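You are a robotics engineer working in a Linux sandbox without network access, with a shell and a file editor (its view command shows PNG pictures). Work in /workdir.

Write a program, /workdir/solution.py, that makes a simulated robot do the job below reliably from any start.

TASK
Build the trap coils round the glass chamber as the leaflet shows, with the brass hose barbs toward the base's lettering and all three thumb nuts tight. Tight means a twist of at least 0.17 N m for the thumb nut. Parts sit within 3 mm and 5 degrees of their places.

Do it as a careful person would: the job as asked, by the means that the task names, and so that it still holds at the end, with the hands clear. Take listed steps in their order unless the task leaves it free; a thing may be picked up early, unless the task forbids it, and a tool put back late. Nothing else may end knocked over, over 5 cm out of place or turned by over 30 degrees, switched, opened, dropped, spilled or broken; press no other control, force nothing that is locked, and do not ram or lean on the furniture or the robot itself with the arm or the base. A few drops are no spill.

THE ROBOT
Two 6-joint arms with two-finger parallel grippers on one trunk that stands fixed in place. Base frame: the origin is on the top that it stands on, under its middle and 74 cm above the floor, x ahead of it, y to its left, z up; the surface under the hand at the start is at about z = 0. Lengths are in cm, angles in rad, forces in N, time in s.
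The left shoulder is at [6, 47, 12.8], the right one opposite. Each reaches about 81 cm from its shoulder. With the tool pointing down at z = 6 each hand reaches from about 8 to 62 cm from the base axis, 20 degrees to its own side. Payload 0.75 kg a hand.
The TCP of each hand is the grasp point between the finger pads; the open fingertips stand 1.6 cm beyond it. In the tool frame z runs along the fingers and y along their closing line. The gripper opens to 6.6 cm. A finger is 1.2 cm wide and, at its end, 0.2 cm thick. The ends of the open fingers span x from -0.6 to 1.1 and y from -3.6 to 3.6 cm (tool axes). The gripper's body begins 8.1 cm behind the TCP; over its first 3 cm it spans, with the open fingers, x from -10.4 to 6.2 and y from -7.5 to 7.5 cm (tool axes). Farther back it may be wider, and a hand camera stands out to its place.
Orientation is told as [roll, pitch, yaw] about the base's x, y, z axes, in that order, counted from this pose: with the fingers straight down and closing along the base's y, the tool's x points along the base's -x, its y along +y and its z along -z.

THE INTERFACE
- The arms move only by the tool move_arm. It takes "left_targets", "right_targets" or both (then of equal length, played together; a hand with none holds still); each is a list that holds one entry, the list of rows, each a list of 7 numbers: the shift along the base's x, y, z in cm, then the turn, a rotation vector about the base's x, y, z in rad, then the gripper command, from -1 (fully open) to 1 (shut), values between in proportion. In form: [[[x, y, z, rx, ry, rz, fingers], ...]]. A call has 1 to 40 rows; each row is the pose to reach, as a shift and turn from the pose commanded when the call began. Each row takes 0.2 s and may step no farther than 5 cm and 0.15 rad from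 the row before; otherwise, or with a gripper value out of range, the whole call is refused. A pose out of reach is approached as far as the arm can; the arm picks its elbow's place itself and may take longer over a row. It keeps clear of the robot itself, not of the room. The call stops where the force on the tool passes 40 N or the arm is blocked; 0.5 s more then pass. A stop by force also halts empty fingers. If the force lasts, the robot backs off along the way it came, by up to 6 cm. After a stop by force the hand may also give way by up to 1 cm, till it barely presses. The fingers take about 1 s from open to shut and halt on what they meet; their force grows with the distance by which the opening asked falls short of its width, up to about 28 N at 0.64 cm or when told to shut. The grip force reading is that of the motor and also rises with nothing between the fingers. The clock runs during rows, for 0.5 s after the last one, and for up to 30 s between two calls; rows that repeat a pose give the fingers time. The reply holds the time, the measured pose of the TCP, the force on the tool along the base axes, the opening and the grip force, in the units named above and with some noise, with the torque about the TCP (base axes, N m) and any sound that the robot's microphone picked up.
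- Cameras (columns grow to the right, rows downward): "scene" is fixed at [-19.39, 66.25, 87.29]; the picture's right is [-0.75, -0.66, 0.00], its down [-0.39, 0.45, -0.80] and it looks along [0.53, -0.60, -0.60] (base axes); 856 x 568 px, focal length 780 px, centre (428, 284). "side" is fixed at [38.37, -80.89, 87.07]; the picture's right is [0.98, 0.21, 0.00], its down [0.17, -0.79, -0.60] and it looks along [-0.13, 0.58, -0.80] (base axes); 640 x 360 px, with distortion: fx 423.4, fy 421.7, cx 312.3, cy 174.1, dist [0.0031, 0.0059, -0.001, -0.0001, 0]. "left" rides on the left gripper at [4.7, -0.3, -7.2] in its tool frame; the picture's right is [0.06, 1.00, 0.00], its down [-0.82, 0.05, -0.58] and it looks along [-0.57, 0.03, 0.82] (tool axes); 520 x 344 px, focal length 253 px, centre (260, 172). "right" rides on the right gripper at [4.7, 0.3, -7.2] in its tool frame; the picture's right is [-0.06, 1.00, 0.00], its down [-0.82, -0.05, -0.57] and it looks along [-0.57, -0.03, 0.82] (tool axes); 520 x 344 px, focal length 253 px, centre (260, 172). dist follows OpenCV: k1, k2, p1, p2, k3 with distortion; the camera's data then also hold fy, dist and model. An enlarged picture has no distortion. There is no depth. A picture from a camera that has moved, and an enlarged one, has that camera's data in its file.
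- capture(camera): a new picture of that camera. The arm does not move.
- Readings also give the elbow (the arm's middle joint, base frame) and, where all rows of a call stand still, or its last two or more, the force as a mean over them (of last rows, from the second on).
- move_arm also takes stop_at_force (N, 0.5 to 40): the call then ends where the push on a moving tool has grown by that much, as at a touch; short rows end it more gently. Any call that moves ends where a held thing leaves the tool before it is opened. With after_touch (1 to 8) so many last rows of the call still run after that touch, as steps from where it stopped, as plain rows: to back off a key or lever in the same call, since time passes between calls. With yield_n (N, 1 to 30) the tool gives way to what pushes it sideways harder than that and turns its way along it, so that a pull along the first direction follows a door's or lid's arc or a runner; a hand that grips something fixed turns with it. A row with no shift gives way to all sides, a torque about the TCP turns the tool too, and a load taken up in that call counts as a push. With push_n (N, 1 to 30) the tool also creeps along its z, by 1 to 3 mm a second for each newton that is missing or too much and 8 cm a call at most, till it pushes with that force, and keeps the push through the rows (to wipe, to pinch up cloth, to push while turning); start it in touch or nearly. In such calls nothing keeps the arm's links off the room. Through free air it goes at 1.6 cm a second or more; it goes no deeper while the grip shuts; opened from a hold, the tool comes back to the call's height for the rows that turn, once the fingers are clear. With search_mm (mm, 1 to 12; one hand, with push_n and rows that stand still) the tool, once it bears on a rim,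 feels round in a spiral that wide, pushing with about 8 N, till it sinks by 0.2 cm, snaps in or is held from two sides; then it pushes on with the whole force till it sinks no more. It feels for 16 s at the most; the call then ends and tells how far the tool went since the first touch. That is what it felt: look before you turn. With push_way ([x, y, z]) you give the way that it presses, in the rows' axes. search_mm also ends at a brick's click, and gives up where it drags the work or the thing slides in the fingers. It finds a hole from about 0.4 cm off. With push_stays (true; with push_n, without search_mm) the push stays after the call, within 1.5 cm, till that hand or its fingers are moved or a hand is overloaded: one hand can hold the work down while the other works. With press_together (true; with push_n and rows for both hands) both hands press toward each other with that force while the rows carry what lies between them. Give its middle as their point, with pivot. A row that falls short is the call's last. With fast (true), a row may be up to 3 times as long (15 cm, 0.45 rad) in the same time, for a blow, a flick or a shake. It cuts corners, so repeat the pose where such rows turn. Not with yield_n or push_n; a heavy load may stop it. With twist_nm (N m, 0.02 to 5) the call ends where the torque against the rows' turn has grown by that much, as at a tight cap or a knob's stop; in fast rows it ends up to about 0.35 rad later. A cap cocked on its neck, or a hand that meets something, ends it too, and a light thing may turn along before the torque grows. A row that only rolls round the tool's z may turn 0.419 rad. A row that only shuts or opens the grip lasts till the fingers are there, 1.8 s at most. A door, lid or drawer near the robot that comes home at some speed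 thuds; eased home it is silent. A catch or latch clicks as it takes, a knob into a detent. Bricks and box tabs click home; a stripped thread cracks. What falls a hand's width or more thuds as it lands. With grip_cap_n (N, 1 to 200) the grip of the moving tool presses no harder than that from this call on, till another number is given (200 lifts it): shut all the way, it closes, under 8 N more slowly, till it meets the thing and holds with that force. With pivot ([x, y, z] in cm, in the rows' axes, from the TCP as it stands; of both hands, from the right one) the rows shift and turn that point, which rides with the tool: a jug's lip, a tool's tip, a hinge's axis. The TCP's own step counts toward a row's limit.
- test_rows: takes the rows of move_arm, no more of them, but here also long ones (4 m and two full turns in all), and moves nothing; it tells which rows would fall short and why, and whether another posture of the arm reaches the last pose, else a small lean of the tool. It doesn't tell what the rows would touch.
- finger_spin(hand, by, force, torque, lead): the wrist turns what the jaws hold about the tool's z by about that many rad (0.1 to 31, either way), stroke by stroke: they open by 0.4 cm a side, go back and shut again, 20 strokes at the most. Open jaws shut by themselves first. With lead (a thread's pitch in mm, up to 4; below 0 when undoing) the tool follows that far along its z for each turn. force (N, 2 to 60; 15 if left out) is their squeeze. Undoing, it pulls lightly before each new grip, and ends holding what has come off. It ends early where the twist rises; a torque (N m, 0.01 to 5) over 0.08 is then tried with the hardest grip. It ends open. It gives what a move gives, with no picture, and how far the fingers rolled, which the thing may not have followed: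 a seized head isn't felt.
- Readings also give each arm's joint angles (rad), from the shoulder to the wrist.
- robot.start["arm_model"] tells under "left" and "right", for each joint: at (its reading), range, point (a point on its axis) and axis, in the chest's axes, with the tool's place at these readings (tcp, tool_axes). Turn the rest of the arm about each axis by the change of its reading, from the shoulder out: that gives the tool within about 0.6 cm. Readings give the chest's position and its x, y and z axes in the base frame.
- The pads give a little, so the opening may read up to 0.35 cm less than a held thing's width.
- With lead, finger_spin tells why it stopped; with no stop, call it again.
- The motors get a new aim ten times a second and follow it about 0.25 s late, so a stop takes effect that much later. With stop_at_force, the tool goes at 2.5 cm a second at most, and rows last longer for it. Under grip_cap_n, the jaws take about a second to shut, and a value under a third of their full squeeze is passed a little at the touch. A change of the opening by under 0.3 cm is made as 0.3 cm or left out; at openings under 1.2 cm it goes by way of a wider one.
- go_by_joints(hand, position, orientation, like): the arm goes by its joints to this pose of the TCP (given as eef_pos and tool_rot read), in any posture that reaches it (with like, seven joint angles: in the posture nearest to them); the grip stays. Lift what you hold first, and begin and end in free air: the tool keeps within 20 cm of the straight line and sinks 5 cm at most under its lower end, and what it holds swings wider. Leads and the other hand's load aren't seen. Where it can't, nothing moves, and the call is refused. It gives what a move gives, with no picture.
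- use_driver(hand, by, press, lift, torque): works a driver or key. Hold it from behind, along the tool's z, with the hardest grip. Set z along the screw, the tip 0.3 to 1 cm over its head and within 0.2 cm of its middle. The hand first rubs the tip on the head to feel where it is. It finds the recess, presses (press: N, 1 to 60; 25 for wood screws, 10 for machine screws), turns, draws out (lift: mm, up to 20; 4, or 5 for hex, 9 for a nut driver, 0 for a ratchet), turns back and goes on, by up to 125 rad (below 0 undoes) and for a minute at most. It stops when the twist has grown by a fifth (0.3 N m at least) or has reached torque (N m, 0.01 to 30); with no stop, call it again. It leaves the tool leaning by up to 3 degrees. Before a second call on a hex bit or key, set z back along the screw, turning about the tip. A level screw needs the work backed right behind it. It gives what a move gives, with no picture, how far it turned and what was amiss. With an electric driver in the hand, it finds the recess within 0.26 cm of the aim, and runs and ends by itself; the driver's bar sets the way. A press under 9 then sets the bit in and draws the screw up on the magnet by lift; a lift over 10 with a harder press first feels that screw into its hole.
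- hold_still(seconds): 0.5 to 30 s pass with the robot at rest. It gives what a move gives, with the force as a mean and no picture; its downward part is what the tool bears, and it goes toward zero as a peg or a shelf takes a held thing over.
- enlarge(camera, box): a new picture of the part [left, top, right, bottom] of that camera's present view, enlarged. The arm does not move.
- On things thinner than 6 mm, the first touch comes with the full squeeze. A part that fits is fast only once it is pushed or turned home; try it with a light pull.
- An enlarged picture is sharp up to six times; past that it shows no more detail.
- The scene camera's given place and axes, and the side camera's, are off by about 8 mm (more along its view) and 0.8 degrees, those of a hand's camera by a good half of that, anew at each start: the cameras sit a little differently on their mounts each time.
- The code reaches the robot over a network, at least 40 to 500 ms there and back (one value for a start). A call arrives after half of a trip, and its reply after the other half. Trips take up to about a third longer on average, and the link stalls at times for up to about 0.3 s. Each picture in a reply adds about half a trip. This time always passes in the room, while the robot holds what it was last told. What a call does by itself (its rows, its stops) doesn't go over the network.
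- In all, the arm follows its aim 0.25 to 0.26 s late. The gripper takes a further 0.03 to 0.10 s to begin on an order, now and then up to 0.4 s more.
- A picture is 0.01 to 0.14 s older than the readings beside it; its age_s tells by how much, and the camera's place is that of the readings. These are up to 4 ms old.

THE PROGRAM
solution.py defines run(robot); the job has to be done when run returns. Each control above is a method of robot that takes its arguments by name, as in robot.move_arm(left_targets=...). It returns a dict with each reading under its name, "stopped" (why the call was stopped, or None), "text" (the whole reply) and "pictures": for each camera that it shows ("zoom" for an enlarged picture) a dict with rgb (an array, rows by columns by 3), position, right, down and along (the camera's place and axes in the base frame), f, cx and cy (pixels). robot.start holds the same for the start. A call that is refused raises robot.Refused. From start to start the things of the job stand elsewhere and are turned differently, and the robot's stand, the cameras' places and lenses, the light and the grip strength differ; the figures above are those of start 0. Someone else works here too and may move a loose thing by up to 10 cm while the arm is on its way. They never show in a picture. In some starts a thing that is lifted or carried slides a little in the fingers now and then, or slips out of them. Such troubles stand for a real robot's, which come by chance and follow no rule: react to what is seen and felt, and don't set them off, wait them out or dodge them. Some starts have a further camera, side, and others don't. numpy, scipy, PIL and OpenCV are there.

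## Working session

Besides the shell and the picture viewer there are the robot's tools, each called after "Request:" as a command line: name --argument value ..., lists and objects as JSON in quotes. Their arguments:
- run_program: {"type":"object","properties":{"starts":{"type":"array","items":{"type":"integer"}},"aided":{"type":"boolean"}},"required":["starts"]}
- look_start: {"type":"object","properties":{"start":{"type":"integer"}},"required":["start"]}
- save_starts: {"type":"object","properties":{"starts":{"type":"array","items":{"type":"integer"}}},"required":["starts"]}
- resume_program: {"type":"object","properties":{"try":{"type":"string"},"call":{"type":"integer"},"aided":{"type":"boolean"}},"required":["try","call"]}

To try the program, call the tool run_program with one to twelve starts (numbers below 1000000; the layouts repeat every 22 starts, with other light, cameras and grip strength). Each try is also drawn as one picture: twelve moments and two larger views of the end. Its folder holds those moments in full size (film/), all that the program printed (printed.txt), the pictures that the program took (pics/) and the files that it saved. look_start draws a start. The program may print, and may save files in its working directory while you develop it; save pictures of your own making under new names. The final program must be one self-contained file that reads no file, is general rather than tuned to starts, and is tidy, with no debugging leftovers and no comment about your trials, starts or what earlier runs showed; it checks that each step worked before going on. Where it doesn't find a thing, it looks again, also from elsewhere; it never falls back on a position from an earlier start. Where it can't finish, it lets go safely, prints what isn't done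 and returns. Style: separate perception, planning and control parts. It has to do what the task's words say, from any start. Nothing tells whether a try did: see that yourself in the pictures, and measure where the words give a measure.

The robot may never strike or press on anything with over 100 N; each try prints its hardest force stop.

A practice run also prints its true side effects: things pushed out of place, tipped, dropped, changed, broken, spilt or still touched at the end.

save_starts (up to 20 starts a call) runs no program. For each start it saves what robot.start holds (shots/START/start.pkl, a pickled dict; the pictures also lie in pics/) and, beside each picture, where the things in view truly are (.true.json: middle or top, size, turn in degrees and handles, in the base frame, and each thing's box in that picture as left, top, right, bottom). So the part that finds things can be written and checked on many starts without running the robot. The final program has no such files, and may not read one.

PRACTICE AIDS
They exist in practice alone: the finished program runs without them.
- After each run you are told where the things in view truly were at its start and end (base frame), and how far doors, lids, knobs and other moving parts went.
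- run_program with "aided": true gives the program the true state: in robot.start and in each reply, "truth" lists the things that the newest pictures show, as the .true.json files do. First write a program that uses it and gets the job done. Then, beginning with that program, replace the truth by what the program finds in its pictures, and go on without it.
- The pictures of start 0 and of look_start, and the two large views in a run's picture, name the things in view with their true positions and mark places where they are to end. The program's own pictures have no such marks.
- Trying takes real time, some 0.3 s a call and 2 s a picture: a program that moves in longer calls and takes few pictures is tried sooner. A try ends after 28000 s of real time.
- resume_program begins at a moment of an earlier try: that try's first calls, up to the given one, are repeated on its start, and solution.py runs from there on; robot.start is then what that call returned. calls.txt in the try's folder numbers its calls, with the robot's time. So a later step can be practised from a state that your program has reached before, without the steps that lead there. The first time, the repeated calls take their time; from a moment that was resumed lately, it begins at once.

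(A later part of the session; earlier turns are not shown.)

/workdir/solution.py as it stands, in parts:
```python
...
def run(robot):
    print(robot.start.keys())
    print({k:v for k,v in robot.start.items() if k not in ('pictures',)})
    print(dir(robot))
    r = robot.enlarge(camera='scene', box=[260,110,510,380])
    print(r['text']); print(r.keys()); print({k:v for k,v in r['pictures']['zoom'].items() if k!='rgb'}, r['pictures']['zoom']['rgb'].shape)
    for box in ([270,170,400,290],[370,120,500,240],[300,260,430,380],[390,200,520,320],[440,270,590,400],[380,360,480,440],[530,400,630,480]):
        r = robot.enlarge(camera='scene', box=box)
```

View /workdir/runs/002_start0/pics/001_zoom.png

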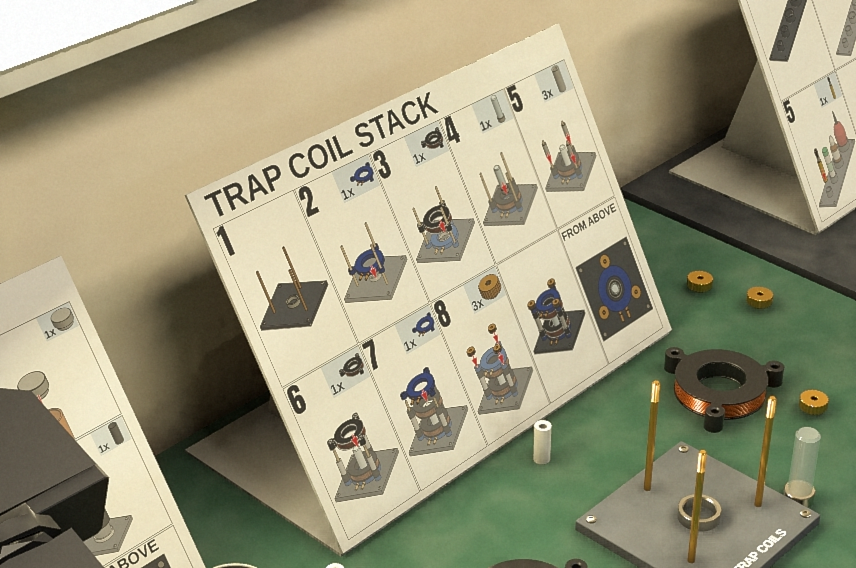

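View /workdir/runs/002_start0/pics/006_zoom.png

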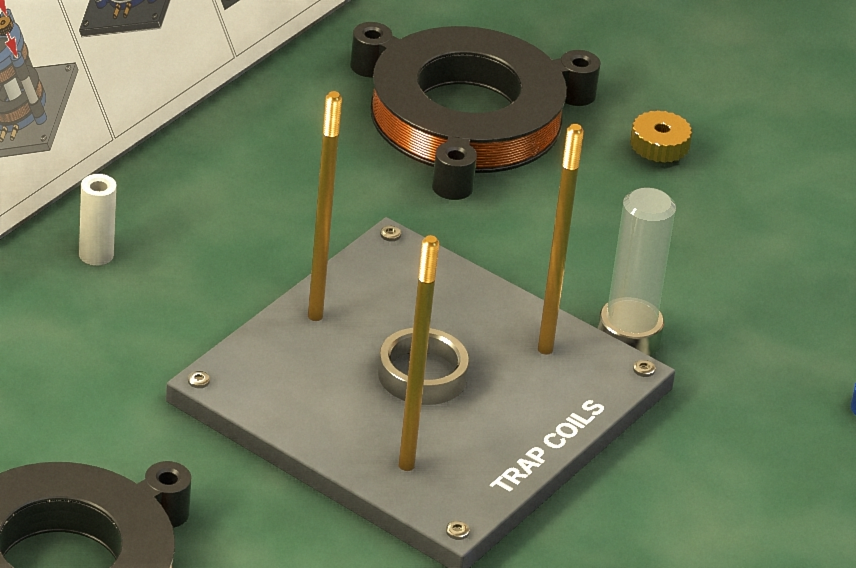

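View /workdir/runs/002_start0/film.png

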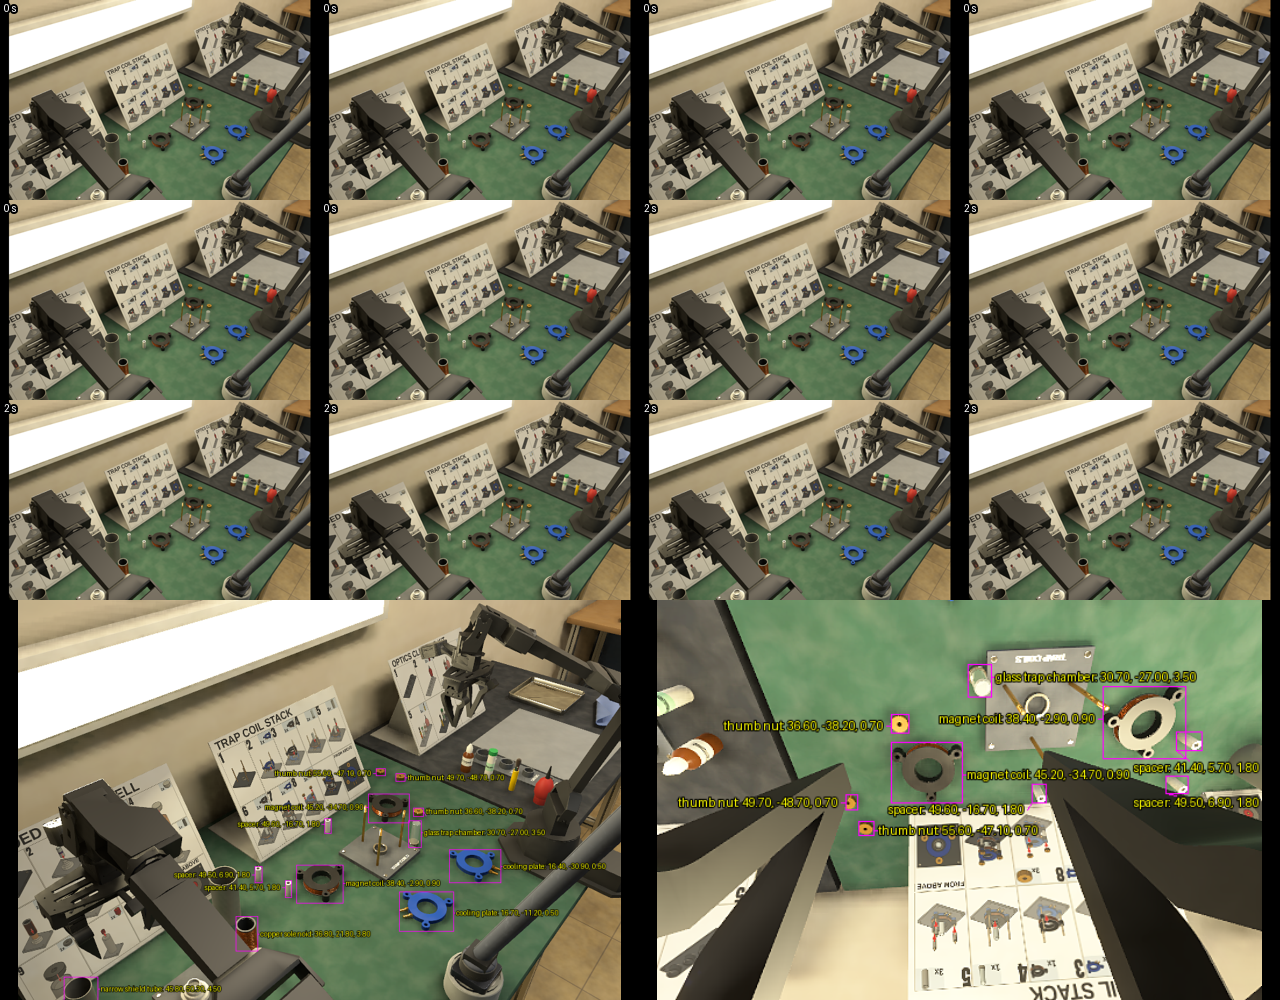

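```bash
cd /workdir; cat > /tmp/m.py <<'EOF'
import pickle, numpy as np, cv2, json
ims=[]
for s in range(20):
    d=pickle.load(open(f'shots/{s}/start.pkl','rb'))
    print(s, list(d['pictures'].keys()), d['left_eef_pos'], d['right_eef_pos'], d['chest position'], np.round(d['chest axes'][0],3))
    p=d['pictures']['scene']; print('   ', p['position'], p['along'], p['f'], p['rgb'].shape, d['pictures']['right']['f'], d['pictures']['right']['rgb'].shape)
    T=json.load(open(f'shots/{s}/pics/000_scene.true.json'))['things']
    for n in ('cooling plate','magnet coil','glass trap chamber','spacer','thumb nut'):
        print('     ',n,[(t['centre'][:2],t['yaw']) for t in T if t['name']==n])
    im=cv2.cvtColor(p['rgb'],cv2.COLOR_RGB2BGR); cv2.putText(im,str(s),(10,40),0,1.4,(0,0,255),3)
    ims.append(cv2.resize(im,(642,426),interpolation=cv2.INTER_AREA))
for k in range(0,20,9):
    sub=ims[k:k+9]
    while len(sub)<9: sub.append(sub[0]*0)
    cv2.imwrite(f'/tmp/m{k//9}.png',np.vstack([np.hstack(sub[i*3:i*3+3]) for i in range(3)]))
EOF
python3 /tmp/m.py
```

```text
0 ['scene', 'right', 'left', 'side'] [29.98, 46.96, 32.39] [27.11, -31.95, 34.95] [-0.01, -0.0, 12.81] [1. 0. 0.]
    [-19.39  66.25  87.29] [ 0.5272 -0.6026 -0.5991] 780.3 (568, 856, 3) 253.4 (344, 520, 3)
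      cooling plate [([16.7, -11.2], 150.0), ([16.4, -30.9], -80.0)]
      magnet coil [([38.4, -2.9], 172.0), ([45.2, -34.7], -90.0)]
      glass trap chamber [([30.7, -27.0], -97.0)]
      spacer [([41.4, 5.7], 166.0), ([49.5, 6.9], -164.0), ([49.6, -16.7], 144.0)]
      thumb nut [([49.7, -48.7], 9.0), ([36.6, -38.2], 102.0), ([55.6, -47.1], 87.0)]
1 ['scene', 'right', 'left', 'side'] [30.03, 46.94, 32.44] [35.13, -46.83, 33.34] [-0.01, -0.01, 12.8] [1. 0. 0.]
    [-24.76  45.34 104.74] [ 0.3596 -0.5505 -0.7534] 780.3 (568, 856, 3) 253.4 (344, 520, 3)
      cooling plate [([16.6, 1.2], 29.0), ([35.4, -44.2], 1.0)]
      magnet coil [([33.4, 0.2], 177.0), ([43.4, -29.6], 65.0)]
      glass trap chamber [([19.2, -46.4], 54.0)]
      spacer [([30.0, -29.1], 125.0), ([49.8, -14.6], 139.0), ([42.0, -4.4], -35.0)]
      thumb nut [([7.9, -25.6], 117.0), ([50.8, -46.9], -110.0), ([22.7, -24.8], 133.0)]
2 ['scene', 'right', 'left', 'side'] [29.97, 46.95, 32.4] [29.36, -36.95, 32.8] [0.0, -0.01, 12.79] [1. 0. 0.]
    [-35.71  51.2   91.41] [ 0.4974 -0.5891 -0.6369] 780.3 (568, 856, 3) 253.4 (344, 520, 3)
      cooling plate [([25.0, -1.8], -81.0), ([13.4, -27.2], 83.0)]
      magnet coil [([43.2, -0.8], 84.0), ([43.4, -44.5], 130.0)]
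      glass trap chamber [([31.3, -41.3], -11.0)]
      spacer [([40.3, 8.3], 62.0), ([50.0, -13.0], 148.0), ([49.3, 10.6], 107.0)]
      thumb nut [([33.9, -30.0], 124.0), ([47.3, -24.7], 133.0), ([24.5, -44.0], -158.0)]
3 ['scene', 'right', 'left', 'side'] [39.6, 47.15, 28.03] [31.99, -42.68, 28.67] [-0.0, 0.02, 12.82] [1. 0. 0.]
    [-17.14  53.03  99.72] [ 0.366  -0.586  -0.7229] 780.3 (568, 856, 3) 253.4 (344, 520, 3)
      cooling plate [([12.9, -13.3], -53.0), ([24.6, -37.3], -80.0)]
      magnet coil [([42.3, -4.6], -104.0), ([45.0, -35.1], -94.0)]
      glass trap chamber [([49.0, -51.0], 60.0)]
      spacer [([29.2, 3.4], 13.0), ([52.2, 6.1], -154.0), ([37.2, 16.8], -121.0)]
      thumb nut [([45.1, -26.3], -87.0), ([34.8, -48.3], 163.0), ([22.6, -48.5], -170.0)]
4 ['scene', 'right', 'left', 'side'] [30.02, 46.86, 32.41] [27.49, -31.68, 36.32] [-0.0, 0.0, 12.82] [1. 0. 0.]
    [-24.03  58.44  81.83] [ 0.5595 -0.5852 -0.587 ] 728.2 (568, 856, 3) 253.4 (344, 520, 3)
      cooling plate [([29.3, -2.3], -90.0), ([23.2, -32.5], -110.0)]
      magnet coil [([43.7, -3.6], -22.0), ([43.9, -39.2], 4.0)]
      glass trap chamber [([30.2, -47.2], 172.0)]
      spacer [([13.7, -4.8], 151.0), ([29.6, 8.1], -135.0), ([20.5, 3.0], 123.0)]
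      thumb nut [([20.3, -18.0], 13.0), ([19.8, -48.0], -65.0), ([37.0, -30.0], -164.0)]
5 ['scene', 'right', 'left', 'side'] [39.57, 46.91, 25.64] [36.97, -39.04, 26.32] [0.01, 0.0, 12.8] [1. 0. 0.]
    [-17.37  47.2  102.09] [ 0.3289 -0.5438 -0.7721] 780.3 (568, 856, 3) 253.4 (344, 520, 3)
      cooling plate [([19.5, -2.6], -134.0), ([23.3, -42.6], 178.0)]
      magnet coil [([39.7, -3.3], 70.0), ([39.4, -39.8], -91.0)]
      glass trap chamber [([25.1, -29.9], 11.0)]
      spacer [([24.4, -13.9], -83.0), ([30.1, 3.5], 10.0), ([10.8, 8.5], 71.0)]
      thumb nut [([14.2, -26.8], -156.0), ([48.1, -16.9], -92.0), ([50.0, -44.9], -3.0)]
6 ['scene', 'right', 'left', 'side'] [39.66, 47.11, 30.19] [34.11, -49.11, 30.89] [0.01, 0.01, 12.8] [1. 0. 0.]
    [-2.58 73.37 91.5 ] [ 0.2868 -0.6907 -0.6638] 780.3 (568, 856, 3) 253.4 (344, 520, 3)
      cooling plate [([16.5, -3.5], -102.0), ([15.1, -23.8], -115.0)]
      magnet coil [([40.8, 0.3], -8.0), ([43.6, -32.9], 98.0)]
      glass trap chamber [([27.3, -32.8], 66.0)]
      spacer [([36.6, 9.5], -67.0), ([45.9, 9.9], -130.0), ([47.6, -13.4], -24.0)]
      thumb nut [([29.0, -44.0], -136.0), ([19.5, -48.0], -34.0), ([56.5, -49.8], 24.0)]
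7 ['scene', 'right', 'left', 'side'] [39.58, 47.14, 25.64] [36.68, -38.82, 26.31] [-0.0, -0.02, 12.79] [1. 0. 0.]
    [-19.21  46.62 108.34] [ 0.3734 -0.5103 -0.7747] 780.3 (568, 856, 3) 253.4 (344, 520, 3)
      cooling plate [([21.3, 1.7], 11.0), ([28.7, -46.6], 93.0)]
      magnet coil [([41.8, 3.4], -89.0), ([48.3, -53.1], -173.0)]
      glass trap chamber [([34.7, -7.2], -124.0)]
      spacer [([19.2, -12.4], 37.0), ([11.4, 1.5], -4.0), ([43.9, -6.3], 78.0)]
      thumb nut [([34.4, -34.6], 1.0), ([17.4, -23.6], 161.0), ([27.4, -8.6], 177.0)]
8 ['scene', 'right', 'left', 'side'] [30.0, 47.01, 32.38] [24.15, -37.19, 33.77] [-0.01, -0.03, 12.81] [1. 0. 0.]
    [-3.83 58.26 98.72] [ 0.2957 -0.5709 -0.7659] 671.3 (568, 856, 3) 253.4 (344, 520, 3)
      cooling plate [([19.1, -8.1], -67.0), ([23.3, -32.7], 7.0)]
      magnet coil [([42.0, -1.7], 135.0), ([45.4, -33.3], -86.0)]
      glass trap chamber [([61.3, -46.2], 136.0)]
      spacer [([24.8, 7.1], 73.0), ([28.4, 7.4], 14.0), ([48.6, 11.8], -157.0)]
      thumb nut [([34.3, -48.4], 30.0), ([45.6, -44.1], -65.0), ([45.4, -13.3], -105.0)]
9 ['scene', 'right', 'left', 'side'] [30.01, 46.93, 32.4] [25.53, -33.24, 38.02] [0.0, 0.01, 12.79] [1. 0. 0.]
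    [-19.22  68.26  81.55] [ 0.4977 -0.6296 -0.5965] 780.3 (568, 856, 3) 253.4 (344, 520, 3)
      cooling plate [([17.8, 4.7], 84.0), ([17.9, -31.8], 59.0)]
      magnet coil [([43.9, 2.8], -75.0), ([38.5, -54.6], -160.0)]
      glass trap chamber [([41.3, -32.9], 70.0)]
      spacer [([30.9, -8.1], 179.0), ([38.6, -8.6], 114.0), ([21.5, -16.3], -71.0)]
      thumb nut [([34.6, -31.3], -83.0), ([38.0, -41.2], -82.0), ([42.6, -41.2], -94.0)]
10 ['scene', 'right', 'left', 'side'] [39.63, 46.9, 30.13] [33.15, -46.57, 30.78] [0.02, 0.0, 12.79] [1. 0. 0.]
    [-11.98  63.41  85.5 ] [ 0.443  -0.6363 -0.6315] 714.6 (568, 856, 3) 253.4 (344, 520, 3)
      cooling plate [([22.9, 2.0], -104.0), ([17.5, -23.1], -107.0)]
      magnet coil [([40.0, -4.3], 79.0), ([40.3, -31.0], 9.0)]
      glass trap chamber [([46.5, -20.3], -100.0)]
      spacer [([57.6, 7.4], -53.0), ([44.1, 9.2], -106.0), ([35.6, 6.3], 106.0)]
      thumb nut [([40.8, -48.6], -107.0), ([35.5, -45.1], 23.0), ([47.2, -41.9], -129.0)]
11 ['scene', 'right', 'left', 'side'] [39.61, 46.9, 27.72] [36.69, -42.49, 28.46] [-0.02, 0.01, 12.8] [1. 0. 0.]
    [ -4.8   51.61 105.44] [ 0.2199 -0.5737 -0.789 ] 780.3 (568, 856, 3) 253.4 (344, 520, 3)
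      cooling plate [([25.0, 1.9], -45.0), ([16.9, -32.4], -52.0)]
      magnet coil [([15.7, -14.8], -156.0), ([39.4, -55.0], 146.0)]
      glass trap chamber [([46.3, -8.7], 64.0)]
      spacer [([36.5, -4.6], 129.0), ([39.5, -10.0], 137.0), ([48.1, -18.5], -97.0)]
      thumb nut [([46.7, -29.6], 110.0), ([47.7, -35.0], -65.0), ([39.3, -35.9], 49.0)]
12 ['scene', 'right', 'left', 'side'] [30.0, 47.14, 32.41] [22.96, -35.04, 37.23] [-0.0, -0.0, 12.8] [1. 0. 0.]
    [-17.87  73.83 125.91] [ 0.3072 -0.5506 -0.7762] 780.3 (568, 856, 3) 253.4 (344, 520, 3)
      cooling plate [([29.3, -2.2], -90.0), ([17.7, -22.6], -156.0)]
      magnet coil [([43.1, -1.6], -87.0), ([45.2, -44.8], 175.0)]
      glass trap chamber [([48.3, -18.1], -135.0)]
      spacer [([9.7, -4.2], -165.0), ([18.2, 10.6], 12.0), ([38.0, 16.0], 139.0)]
      thumb nut [([24.7, -38.9], -105.0), ([20.8, -45.2], -14.0), ([57.9, -43.2], 20.0)]
13 ['scene', 'right', 'left', 'side'] [30.0, 46.99, 32.39] [25.86, -32.95, 37.16] [-0.01, 0.01, 12.79] [1. 0. 0.]
    [-23.05  67.09  75.31] [ 0.5518 -0.6389 -0.5361] 780.3 (568, 856, 3) 253.4 (344, 520, 3)
      cooling plate [([24.4, -5.6], -128.0), ([22.2, -53.5], 104.0)]
      magnet coil [([44.0, 6.4], -93.0), ([43.6, -35.7], -81.0)]
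      glass trap chamber [([33.4, -29.8], -121.0)]
      spacer [([35.4, 3.7], -89.0), ([14.9, 6.1], 81.0), ([18.3, -18.9], 168.0)]
      thumb nut [([33.9, -35.5], 152.0), ([22.6, -43.7], -13.0), ([23.9, -31.9], 155.0)]
14 ['scene', 'right', 'left', 'side'] [39.6, 46.86, 25.77] [34.16, -46.73, 26.33] [0.02, 0.0, 12.8] [1. 0. 0.]
    [-11.59  72.27  80.59] [ 0.4209 -0.7025 -0.5739] 780.3 (568, 856, 3) 253.4 (344, 520, 3)
      cooling plate [([19.9, -2.1], 15.0), ([20.7, -29.6], -131.0)]
      magnet coil [([42.2, -1.6], 93.0), ([43.6, -47.2], -149.0)]
      glass trap chamber [([54.4, -46.7], 46.0)]
      spacer [([18.9, -13.8], -58.0), ([34.1, 8.6], -124.0), ([26.9, 13.6], 93.0)]
      thumb nut [([39.0, -35.5], -148.0), ([22.9, -49.8], 123.0), ([19.8, -44.7], -76.0)]
15 ['scene', 'right', 'left', 'side'] [39.62, 46.91, 29.0] [35.37, -47.07, 29.73] [-0.0, 0.01, 12.8] [1. 0. 0.]
    [-24.56  63.94  91.32] [ 0.4947 -0.6085 -0.6205] 714.7 (568, 856, 3) 253.4 (344, 520, 3)
      cooling plate [([17.0, -4.5], -58.0), ([9.4, -22.8], -32.0)]
      magnet coil [([36.5, 2.9], -107.0), ([37.2, -38.7], 169.0)]
      glass trap chamber [([45.4, -27.7], 1.0)]
      spacer [([41.6, -11.0], -1.0), ([19.4, 11.3], -142.0), ([53.3, 1.3], -144.0)]
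      thumb nut [([50.2, -52.1], -76.0), ([26.4, -42.1], 55.0), ([35.2, -48.0], 27.0)]
16 ['scene', 'right', 'left', 'side'] [29.99, 46.95, 31.08] [30.1, -32.88, 31.5] [0.0, 0.01, 12.8] [1. 0. 0.]
    [-17.34  64.9   78.23] [ 0.499  -0.6525 -0.5704] 780.3 (568, 856, 3) 253.4 (344, 520, 3)
      cooling plate [([18.8, -4.7], -12.0), ([31.6, -46.4], -124.0)]
      magnet coil [([40.9, -4.4], 11.0), ([18.2, -22.6], 85.0)]
      glass trap chamber [([39.2, -31.7], 31.0)]
      spacer [([58.6, 10.1], 50.0), ([30.4, 10.9], 149.0), ([28.2, 4.9], -141.0)]
      thumb nut [([44.3, -31.0], 169.0), ([31.3, -31.4], 101.0), ([10.3, -31.8], 45.0)]
17 ['scene', 'right', 'left', 'side'] [39.65, 47.09, 28.2] [32.31, -41.86, 28.85] [-0.01, -0.01, 12.8] [1. 0. 0.]
    [-21.61  55.55  92.81] [ 0.3942 -0.6396 -0.6599] 780.3 (568, 856, 3) 253.4 (344, 520, 3)
      cooling plate [([33.2, -4.4], 5.0), ([29.5, -34.6], 107.0)]
      magnet coil [([15.2, -18.8], 157.0), ([44.7, -39.1], -98.0)]
      glass trap chamber [([43.1, -17.1], -178.0)]
      spacer [([19.7, -5.5], 48.0), ([11.9, -4.1], 162.0), ([19.6, -1.7], -48.0)]
      thumb nut [([16.9, -37.0], -118.0), ([37.5, -48.6], 77.0), ([25.7, -24.1], 19.0)]
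18 ['scene', 'right', 'left', 'side'] [30.01, 46.94, 32.4] [33.56, -49.5, 34.41] [0.0, -0.01, 12.79] [1. 0. 0.]
    [-17.54  64.9   93.28] [ 0.4214 -0.6309 -0.6514] 780.3 (568, 856, 3) 253.4 (344, 520, 3)
      cooling plate [([20.6, -6.3], 170.0), ([13.8, -25.7], 102.0)]
      magnet coil [([45.0, 2.4], -81.0), ([43.1, -35.8], 145.0)]
      glass trap chamber [([44.0, -46.2], -95.0)]
      spacer [([30.3, 5.8], -142.0), ([34.9, 8.5], -12.0), ([47.0, -13.9], 144.0)]
      thumb nut [([19.2, -37.7], -4.0), ([51.9, -52.2], 132.0), ([31.1, -37.0], -168.0)]
19 ['scene', 'right', 'left', 'side'] [39.54, 46.87, 25.48] [35.77, -37.34, 26.26] [-0.0, -0.01, 12.81] [1. 0. 0.]
    [ -6.34  52.19 112.14] [ 0.292  -0.4806 -0.8269] 780.3 (568, 856, 3) 253.4 (344, 520, 3)
      cooling plate [([30.1, -0.1], -91.0), ([11.8, -20.5], -56.0)]
      magnet coil [([45.7, -3.2], -88.0), ([61.1, -51.1], -128.0)]
      glass trap chamber [([21.9, -52.5], 65.0)]
      spacer [([32.4, -10.8], -66.0), ([31.1, 13.9], 136.0), ([11.5, 0.2], 52.0)]
      thumb nut [([38.1, -33.2], 178.0), ([31.5, -41.2], -174.0), ([46.1, -43.2], 105.0)]
```

View /tmp/m0.png

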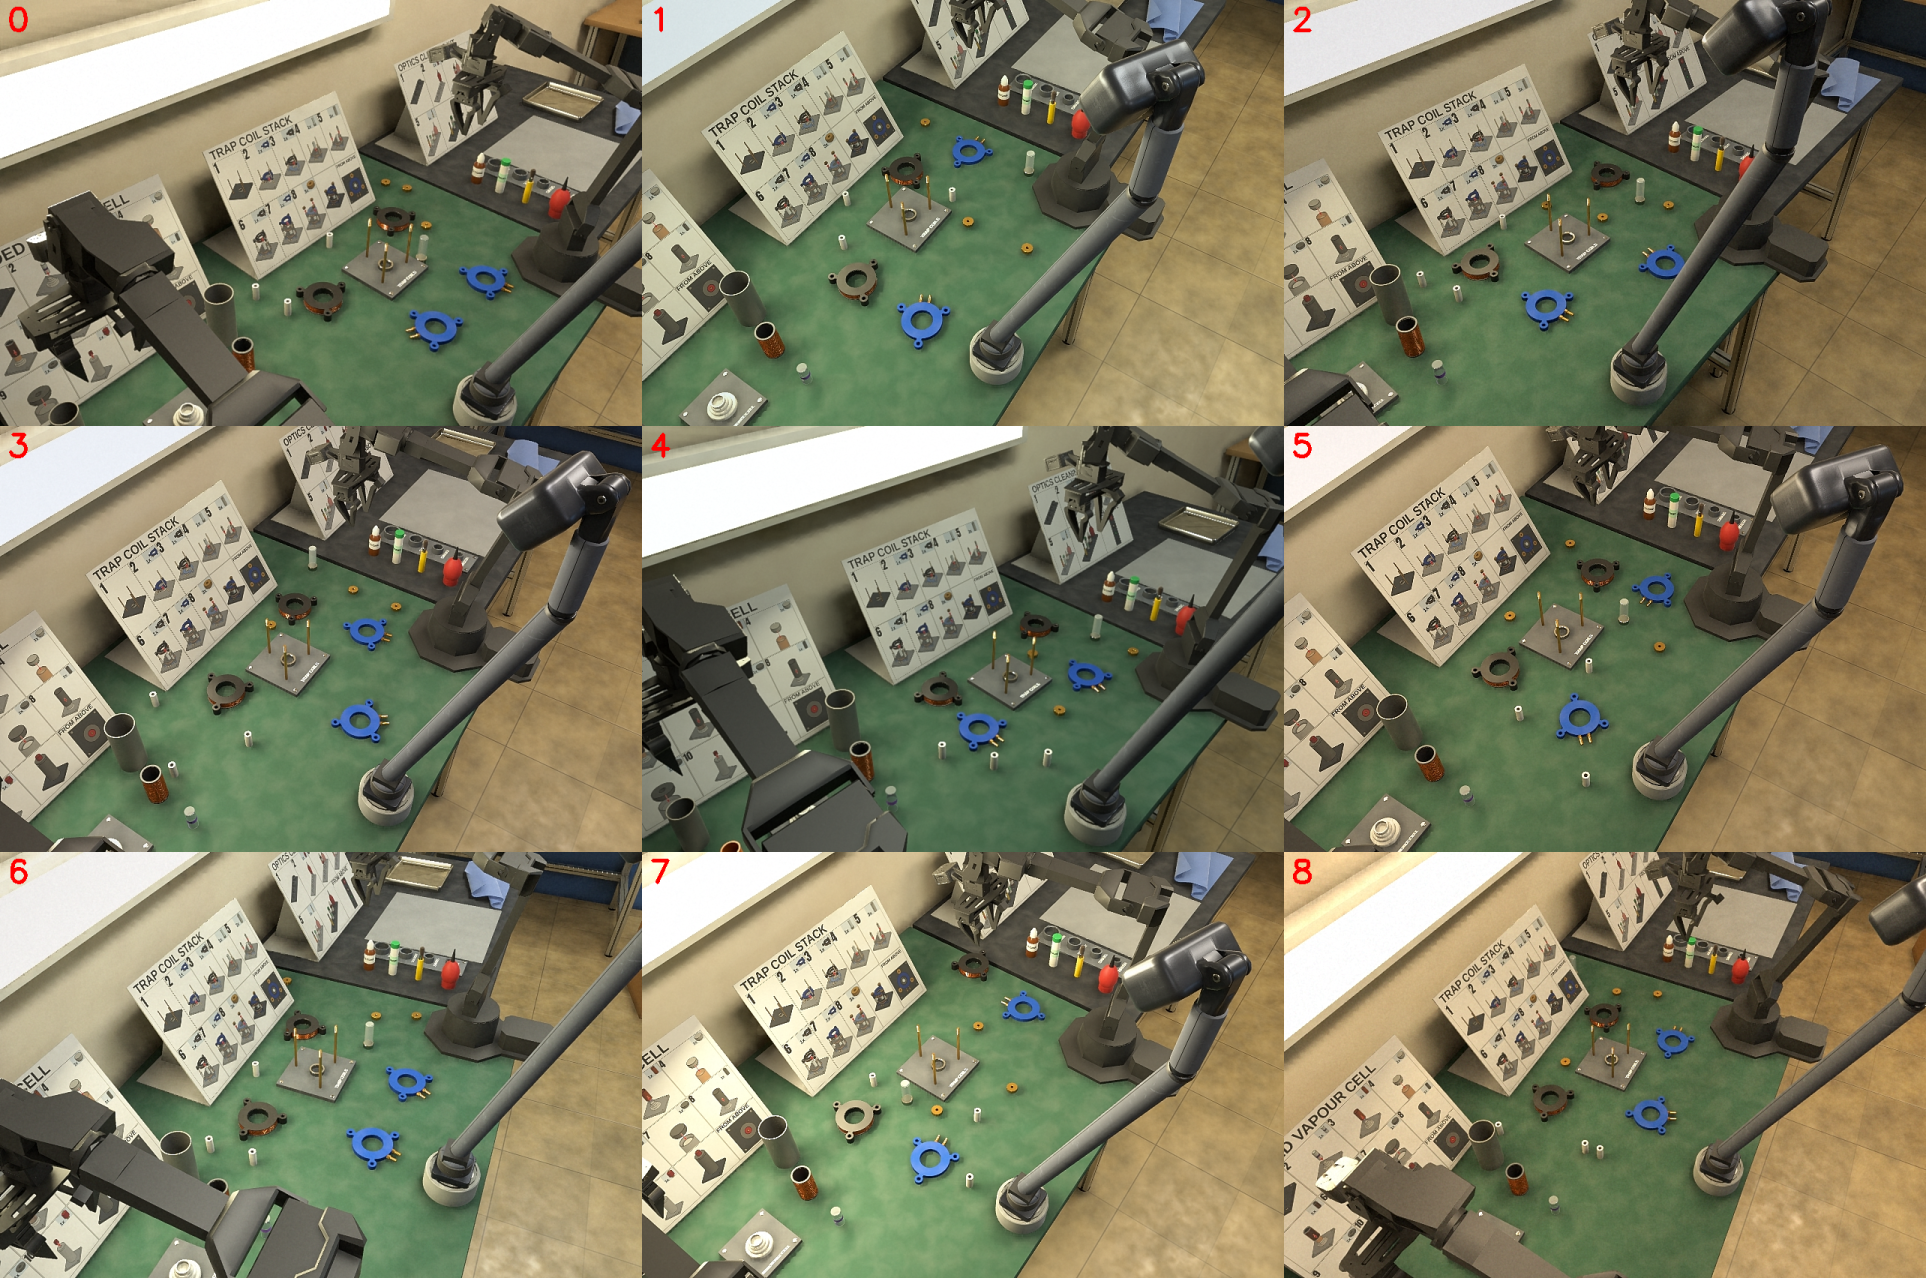

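View /tmp/m1.png

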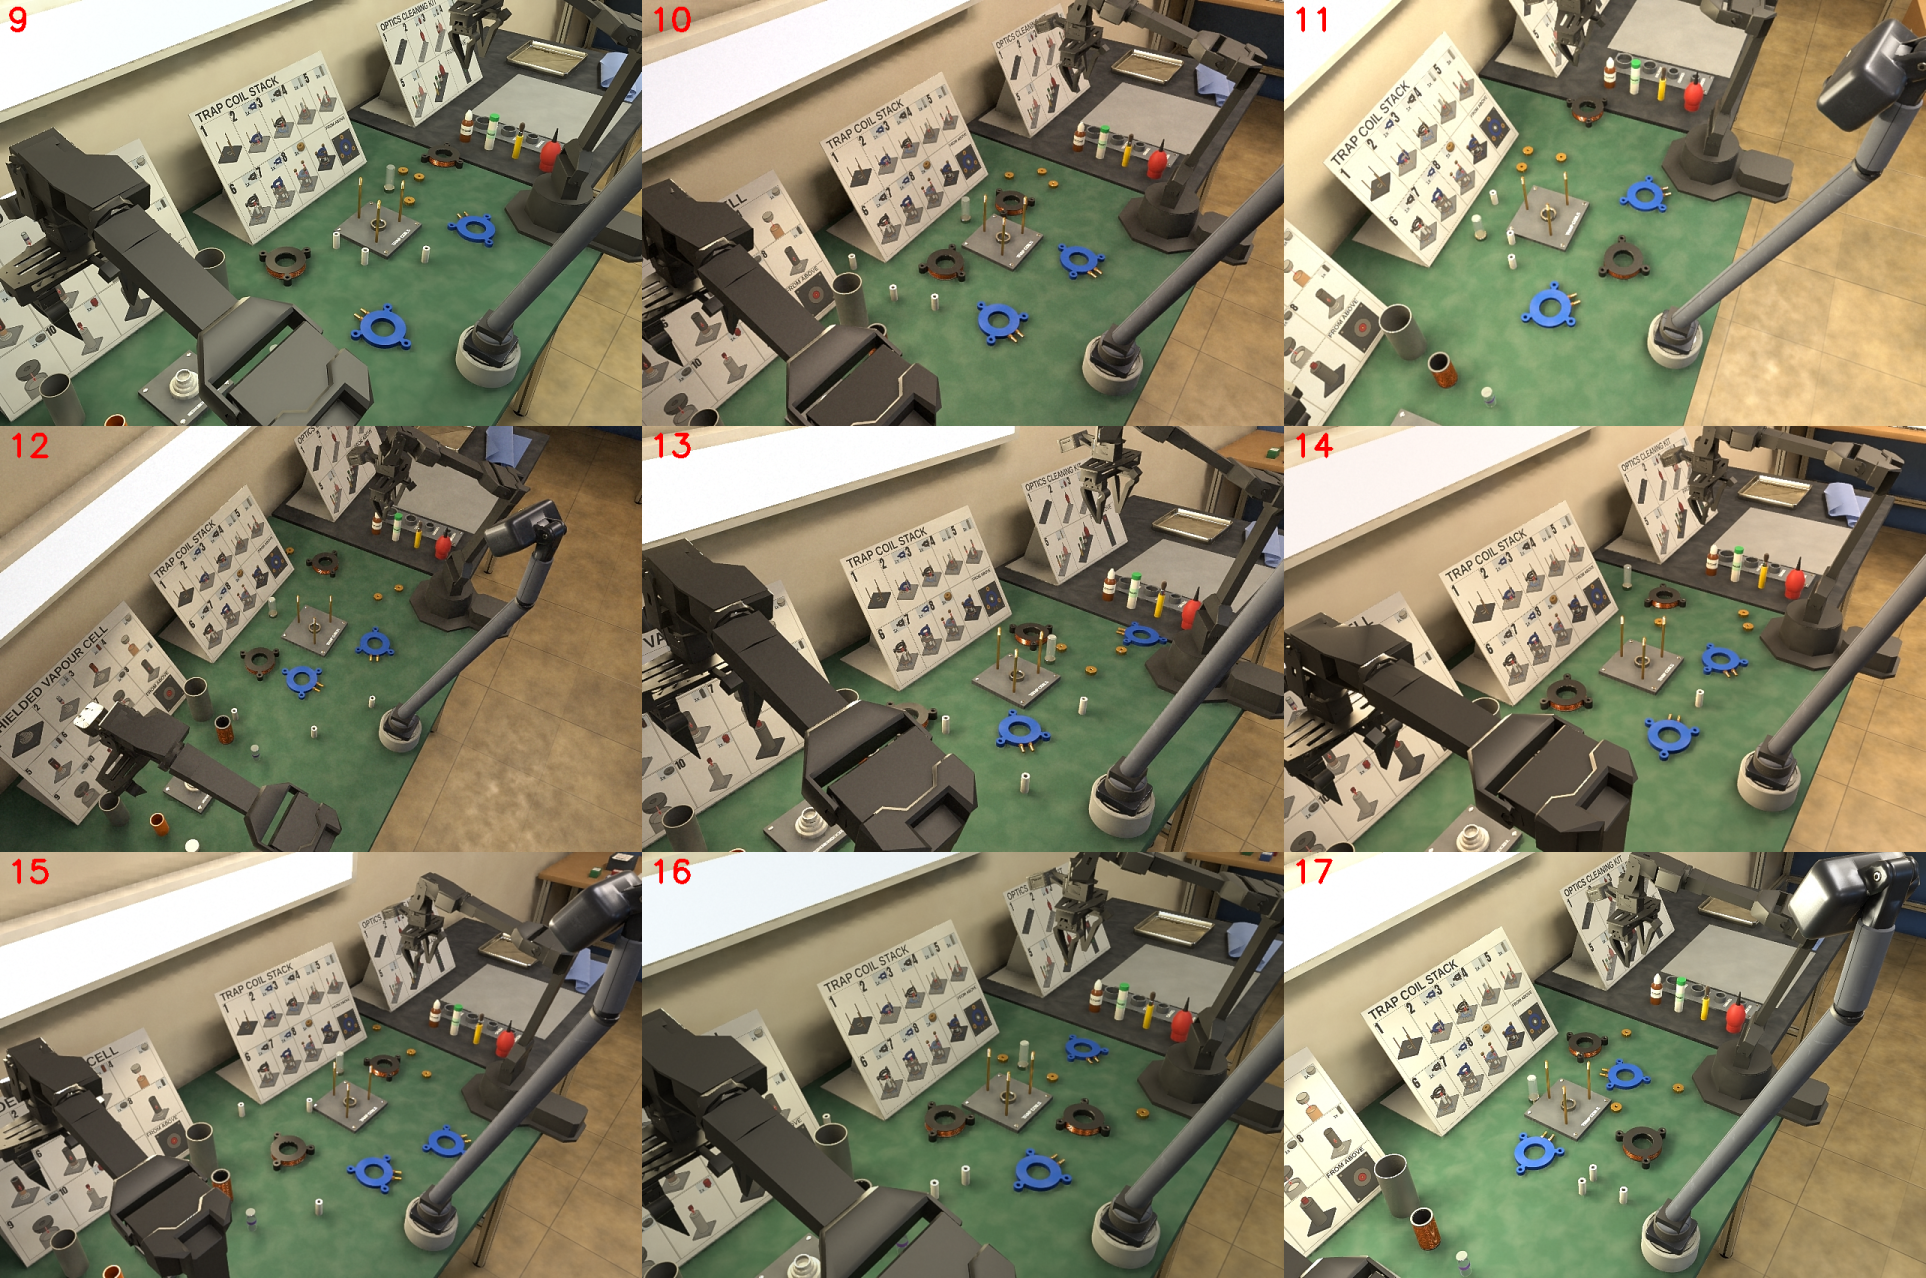

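```bash
cd /workdir; cat > solution.py <<'EOF'
import numpy as np, cv2, time, os, sys, pickle
from scipy.spatial.transform import Rotation as Rot
R0=np.diag([-1.,1,-1])
def pose(r,h='right'):
    return np.array(r[h+'_eef_pos']), Rot.from_euler('xyz',r[h+'_tool_rot']).as_matrix()@R0
def run(robot):
    print(os.getcwd(), sys.version, os.listdir('.'), os.path.exists('/workdir/shots'))
    st={'p':pose(robot.start)[0],'R':pose(robot.start)[1]}
    def go(p,rpy,g=-1,**k):
        R=Rot.from_euler('xyz',rpy).as_matrix()@R0
        d=np.array(p)-st['p']; w=Rot.from_matrix(R@st['R'].T).as_rotvec()
        n=int(max(1,np.ceil(np.linalg.norm(d)/3),np.ceil(np.linalg.norm(w)/.14)))
        rows=[list(d*(i+1)/n)+list(w*(i+1)/n)+[g] for i in range(n)]
        rows+= [rows[-1]]*2
        t=time.time()
        r=robot.move_arm(right_targets=[rows],**k)
        st['p']=np.array(p,float);st['R']=R
        print('cmd',p,rpy,'->',r['right_eef_pos'],r['right_tool_rot'],r['right_contact_force'],r['stopped'],list(r.get('pictures',{}).keys()),round(time.time()-t,2),r['clock'])
        return r
    r=go([33,-18,26],[0,0,0]); print(r['text']); print(r.keys())
    t=time.time();r=robot.capture(camera='right');print(time.time()-t, r['text'], r.keys(), r['pictures']['right'].keys())
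    print({k:v for k,v in r['pictures']['right'].items() if k!='rgb'})
    t=time.time();r=robot.enlarge(camera='right',box=[130,0,390,172]);print(time.time()-t, r['text'], r['pictures']['zoom']['rgb'].shape)
    print({k:v for k,v in r['pictures']['zoom'].items() if k!='rgb'})
    r=go([35,-18,18],[0,0,0],g=1)
    r=robot.capture(camera='right')
    r=robot.enlarge(camera='right',box=[130,0,390,172])
    r=robot.enlarge(camera='scene',box=[380,140,640,400])
    r=robot.enlarge(camera='side',box=[260,80,460,220])
    r=go([35,-18,20],[0,0,1.57],g=-1)
    r=robot.enlarge(camera='scene',box=[380,140,640,400])
    r=robot.enlarge(camera='side',box=[260,80,460,220])
    r=robot.capture(camera='right')
    r=go([35,-18,20],[0,0,0],g=-1)
    for i in range(8):
        r=go([35+0.1*(i+1),-18,20],[0,0,0])
    for i in range(8):
        r=go([35.8-0.1*(i+1),-18,20],[0,0,0])
    print(robot.test_rows(right_targets=[[[0,30,-15,0,0,0,-1]]])['text'])
EOF
```

```text
(no output)
```

Request:
run_program --starts '[0]' --aided true

```text
start 0: the program ran to its end; ended at 32 s after 30 calls; force stops 0; side effects: none; picture: runs/003_start0/film.png
truly, at the start (base frame, cm): cooling plate middle [16.7, -11.2, 0.5], turned 150.0 degrees; magnet coil middle [38.4, -2.9, 0.9], turned 172.0 degrees; cooling plate middle [16.4, -30.9, 0.5], turned -80.0 degrees; magnet coil middle [45.2, -34.7, 0.9], turned -90.0 degrees; glass trap chamber middle [30.7, -27.0, 3.5], turned -97.0 degrees; spacer middle [41.4, 5.7, 1.8], turned 166.0 degrees; spacer middle [49.5, 6.9, 1.8], turned -164.0 degrees; spacer middle [49.6, -16.7, 1.8], turned 144.0 degrees; thumb nut middle [49.7, -48.7, 0.7], turned 9.0 degrees; thumb nut middle [36.6, -38.2, 0.7], turned 102.0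 degrees; thumb nut middle [55.6, -47.1, 0.7], turned 87.0 degrees; heater sleeve middle [35.8, 47.8, 2.9], turned -90.0 degrees; narrow shield tube middle [45.8, 50.3, 4.5], turned -90.0 degrees; wide shield lid middle [28.8, 57.3, 0.8], turned -90.0 degrees; vapour cell middle [27.3, 22.8, 2.5], turned -90.0 degrees; copper solenoid middle [36.8, 21.8, 3.8], turned -90.0 degrees
truly, at the end (base frame, cm): cooling plate middle [16.7, -11.2, 0.5], turned 150.0 degrees; magnet coil middle [38.4, -2.9, 0.9], turned 172.0 degrees; cooling plate middle [16.4, -30.9, 0.5], turned -80.0 degrees; magnet coil middle [45.2, -34.7, 0.9], turned -90.0 degrees; glass trap chamber middle [30.7, -27.0, 3.5], turned -97.0 degrees; spacer middle [41.4, 5.7, 1.8], turned 166.0 degrees; spacer middle [49.5, 6.9, 1.8], turned -164.0 degrees; spacer middle [49.6, -16.7, 1.8], turned 144.0 degrees; thumb nut middle [49.7, -48.7, 0.7], turned 9.0 degrees; thumb nut middle [36.6, -38.2, 0.7], turned 102.0 degrees; thumb nut middle [55.6, -47.1, 0.7], turned 87.0 degrees; leaflet middle [62.5, -18.0, 13.3], turned -90.0 degrees; heater sleeve middle [35.8, 47.8, 2.9], turned -90.0 degrees; narrow shield tube middle [45.8, 50.3, 4.5], turned -90.0 degrees; wide shield lid middle [28.8, 57.3, 0.8], turned -90.0 degrees; vapour cell middle [27.3, 22.8, 2.5], turned -90.0 degrees
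066]), 'down': array([ 0.8183, -0.045 ,  0.573 ]), 'along': array([ 0.5716, -0.0394, -0.8196]), 'f': 506.7, 'cx': 260.0, 'cy': 344.0, 'age_s': 0.04}
cmd [35, -18, 18] [0, 0, 0] -> [34.8, -17.88, 18.03] [0.002, -0.005, 0.004] [0.7, 0.2, 1.7] None [] 0.81 4.2
cmd [35, -18, 20] [0, 0, 1.57] -> [34.68, -18.18, 19.58] [0.024, 0.003, 1.569] [-2.4, -1.2, -0.3] None [] 1.7 8.4
cmd [35, -18, 20] [0, 0, 0] -> [35.02, -18.2, 19.58] [-0.009, 0.004, -0.002] [0.1, 0.1, -0.5] None [] 1.68 12.4
cmd [35.1, -18, 20] [0, 0, 0] -> [35.0, -18.21, 19.59] [-0.009, 0.005, -0.002] [-2.3, -2.8, -1.0] None [] 0.58 13.6
cmd [35.2, -18, 20] [0, 0, 0] -> [34.99, -18.22, 19.61] [-0.01, 0.005, -0.002] [-3.7, -3.8, -2.9] None [] 0.72 14.8
cmd [35.3, -18, 20] [0, 0, 0] -> [35.0, -18.21, 19.62] [-0.009, 0.005, -0.002] [-3.5, -3.3, -3.0] None [] 0.57 16.1
cmd [35.4, -18, 20] [0, 0, 0] -> [35.06, -18.16, 19.7] [-0.009, 0.005, -0.002] [-4.9, -4.9, -2.0] None [] 0.59 17.3
cmd [35.5, -18, 20] [0, 0, 0] -> [35.07, -18.15, 19.71] [-0.009, 0.005, -0.002] [-3.4, -3.1, -1.9] None [] 0.6 18.6
cmd [35.6, -18, 20] [0, 0, 0] -> [35.11, -18.13, 19.64] [-0.01, 0.005, 0.0] [-4.5, -3.5, -2.6] None [] 0.59 19.8
cmd [35.7, -18, 20] [0, 0, 0] -> [35.18, -18.11, 19.71] [-0.01, 0.005, 0.0] [-4.6, -3.4, -3.1] None [] 0.71 21.0
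cmd [35.8, -18, 20] [0, 0, 0] -> [35.3, -18.13, 19.68] [-0.01, 0.005, 0.0] [-4.0, -4.3, -2.0] None [] 0.61 22.2
cmd [35.699999999999996, -18, 20] [0, 0, 0] -> [35.31, -18.14, 19.68] [-0.01, 0.005, 0.0] [-2.7, -2.2, -0.2] None [] 0.63 23.5
cmd [35.599999999999994, -18, 20] [0, 0, 0] -> [35.32, -18.13, 19.68] [-0.01, 0.005, 0.0] [-1.7, -2.1, -0.4] None [] 0.61 24.7
cmd [35.5, -18, 20] [0, 0, 0] -> [35.33, -18.13, 19.68] [-0.01, 0.005, 0.0] [0.5, -0.2, 1.1] None [] 0.61 25.9
cmd [35.4, -18, 20] [0, 0, 0] -> [35.34, -18.12, 19.66] [-0.009, 0.004, 0.0] [1.8, 1.6, 2.2] None [] 0.82 27.1
cmd [35.3, -18, 20] [0, 0, 0] -> [35.33, -18.12, 19.61] [-0.009, 0.005, 0.0] [2.3, 1.8, 0.9] None [] 0.62 28.3
cmd [35.199999999999996, -18, 20] [0, 0, 0] -> [35.32, -18.12, 19.6] [-0.01, 0.005, -0.002] [3.0, 1.8, 1.6] None [] 0.6 29.6
cmd [35.099999999999994, -18, 20] [0, 0, 0] -> [35.23, -18.22, 19.44] [-0.014, 0.009, -0.002] [4.1, 4.5, 2.2] None [] 0.61 30.8
cmd [35.0, -18, 20] [0, 0, 0] -> [35.12, -18.18, 19.35] [-0.014, 0.009, -0.002] [4.5, 4.1, 1.9] None [] 0.63 32.0
right hand would fall short: row 1 (row 1: the arm is stretched; short by 8.5 cm and 0.0 rad; no clear posture reaches the last pose from here)
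```

```bash
cd /workdir; head -c 3500 runs/003_start0/printed.txt; ls runs/003_start0/pics | grep png
cat > /workdir/mont.py <<'EOF'
import sys, cv2, numpy as np
# usage: mont.py out cols scale files...
out, cols, sc = sys.argv[1], int(sys.argv[2]), float(sys.argv[3])
ims=[]
for f in sys.argv[4:]:
    im=cv2.imread(f); im=cv2.resize(im,None,fx=sc,fy=sc,interpolation=cv2.INTER_AREA if sc<1 else cv2.INTER_CUBIC)
    cv2.putText(im,f.split('/')[-1][:-4],(4,14),0,0.5,(0,0,255),1); ims.append(im)
H=max(i.shape[0] for i in ims); W=max(i.shape[1] for i in ims)
rows=-(-len(ims)//cols); M=np.zeros((rows*H,cols*W,3),np.uint8)
for k,im in enumerate(ims): M[k//cols*H:k//cols*H+im.shape[0],k%cols*W:k%cols*W+im.shape[1]]=im
cv2.imwrite(out,M)
EOF
cd runs/003_start0/pics; python3 /workdir/mont.py /tmp/a.png 3 1 00[1-9]*.png 01*.png
```

```text
/workdir/runs/003_start0 3.13.15 (main, Aug  5 2026, 12:25:43) [GCC 15.3.0] ['.link', 'solution.py', 'printed.txt', 'pics'] True
cmd [33, -18, 26] [0, 0, 0] -> [32.89, -18.23, 25.69] [-0.007, 0.004, 0.002] [-4.6, -4.1, -2.9] None [] 1.13 2.2
clock: 2.2
left_eef_pos: [29.97, 46.95, 32.4]
left_tool_rot: [0.002, 0.019, 0.002]
left_contact_force: [-0.4, 0.4, -1.4]
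left_mean force: [-1.14, -0.32, -1.01]
left_moment: [-0.02, -0.08, 0.01]
left_gripper_width: 6.6
left_finger_force: 0.1
left_joint angles: [0.003, -0.333, 0.0, 1.588, -0.002, 1.904, 0.003]
left_elbow: [1.81, 47.01, 43.1]
right_eef_pos: [32.89, -18.23, 25.69]
right_tool_rot: [-0.007, 0.004, 0.002]
right_contact_force: [-4.6, -4.1, -2.9]
right_mean force: [-3.68, -4.34, -3.59]
right_moment: [0.05, -0.02, 0.05]
right_gripper_width: 6.6
right_finger_force: 0.1
right_joint angles: [0.82, 0.129, 0.0, 1.312, -0.002, 1.707, 0.819]
right_elbow: [12.72, -39.91, 41.81]
right joints allow a turn about the tool's z of: [2.094, -3.84]
chest position: [-0.01, -0.0, 12.81]
chest axes: [[1.0, 0.0, 0.0], [0.0, 1.0, 0.0], [0.0, 0.0, 1.0]]
dict_keys(['stopped', 'text', 'clock', 'left_eef_pos', 'left_tool_rot', 'left_contact_force', 'left_mean force', 'left_moment', 'left_gripper_width', 'left_finger_force', 'left_joint angles', 'left_elbow', 'right_eef_pos', 'right_tool_rot', 'right_contact_force', 'right_mean force', 'right_moment', 'right_gripper_width', 'right_finger_force', 'right_joint angles', 'right_elbow', "right joints allow a turn about the tool's z of", 'chest position', 'chest axes', 'truth', 'pictures'])
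0.33692216873168945 taken dict_keys(['stopped', 'text', 'taken', 'truth', 'pictures']) dict_keys(['position', 'right', 'down', 'along', 'f', 'cx', 'cy', 'age_s', 'rgb'])
{'position': array([ 28.19, -17.9 ,  32.79]), 'right': array([ 0.0595,  0.9982, -0.0066]), 'down': array([ 0.8183, -0.045 ,  0.573 ]), 'along': array([ 0.5716, -0.0395, -0.8196]), 'f': 253.4, 'cx': 260.0, 'cy': 172.0, 'age_s': 0.027}
0.3165738582611084 2.00 times; it has an f, cx and cy of its own (344, 520, 3)
{'position': array([ 28.19, -17.9 ,  32.79]), 'right': array([ 0.0595,  0.9982, -0.0066]), 'down': array([ 0.8183, -0.045 ,  0.573 ]), 'along': array([ 0.5716, -0.0394, -0.8196]), 'f': 506.7, 'cx': 260.0, 'cy': 344.0, 'age_s': 0.04}
cmd [35, -18, 18] [0, 0, 0] -> [34.8, -17.88, 18.03] [0.002, -0.005, 0.004] [0.7, 0.2, 1.7] None [] 0.81 4.2
cmd [35, -18, 20] [0, 0, 1.57] -> [34.68, -18.18, 19.58] [0.024, 0.003, 1.569] [-2.4, -1.2, -0.3] None [] 1.7 8.4
cmd [35, -18, 20] [0, 0, 0] -> [35.02, -18.2, 19.58] [-0.009, 0.004, -0.002] [0.1, 0.1, -0.5] None [] 1.68 12.4
cmd [35.1, -18, 20] [0, 0, 0] -> [35.0, -18.21, 19.59] [-0.009, 0.005, -0.002] [-2.3, -2.8, -1.0] None [] 0.58 13.6
cmd [35.2, -18, 20] [0, 0, 0] -> [34.99, -18.22, 19.61] [-0.01, 0.005, -0.002] [-3.7, -3.8, -2.9] None [] 0.72 14.8
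cmd [35.3, -18, 20] [0, 0, 0] -> [35.0, -18.21, 19.62] [-0.009, 0.005, -0.002] [-3.5, -3.3, -3.0] None [] 0.57 16.1
cmd [35.4, -18, 20] [0, 0, 0] -> [35.06, -18.16, 19.7] [-0.009, 0.005, -0.002] [-4.9, -4.9, -2.0] None [] 0.59 17.3
cmd [35.5, -18, 20] [0, 0, 0] -> [35.07, -18.15, 19.71] [-0.009, 0.005, -0.002] [-3.4, -3.1, -1.9] None [] 0.6 18.6
cmd [35.6, -18, 20] [0, 0, 0] -> [35.11, -18.13, 19.64] [-0.01, 0.005, 0.0] [-4.5, -3.5, -2.6] None [] 0.59 19.8
cmd [35.7, -18, 20] [0, 0, 0] -> [35.18, -18.11, 19.71] [-0.01, 0.005, 0.0] [-4.6, -3.4, -3.1] None [] 0.71 21.0
cmd [35.8, -18, 20] [0, 0, 0] -> [35.3, -18.13, 19.68] [-0.01, 000_left.png
000_right.png
000_scene.png
000_side.png
002_right.png
003_zoom.png
005_right.png
006_zoom.png
007_zoom.png
008_zoom.png
011_zoom.png
012_zoom.png
013_right.png
```

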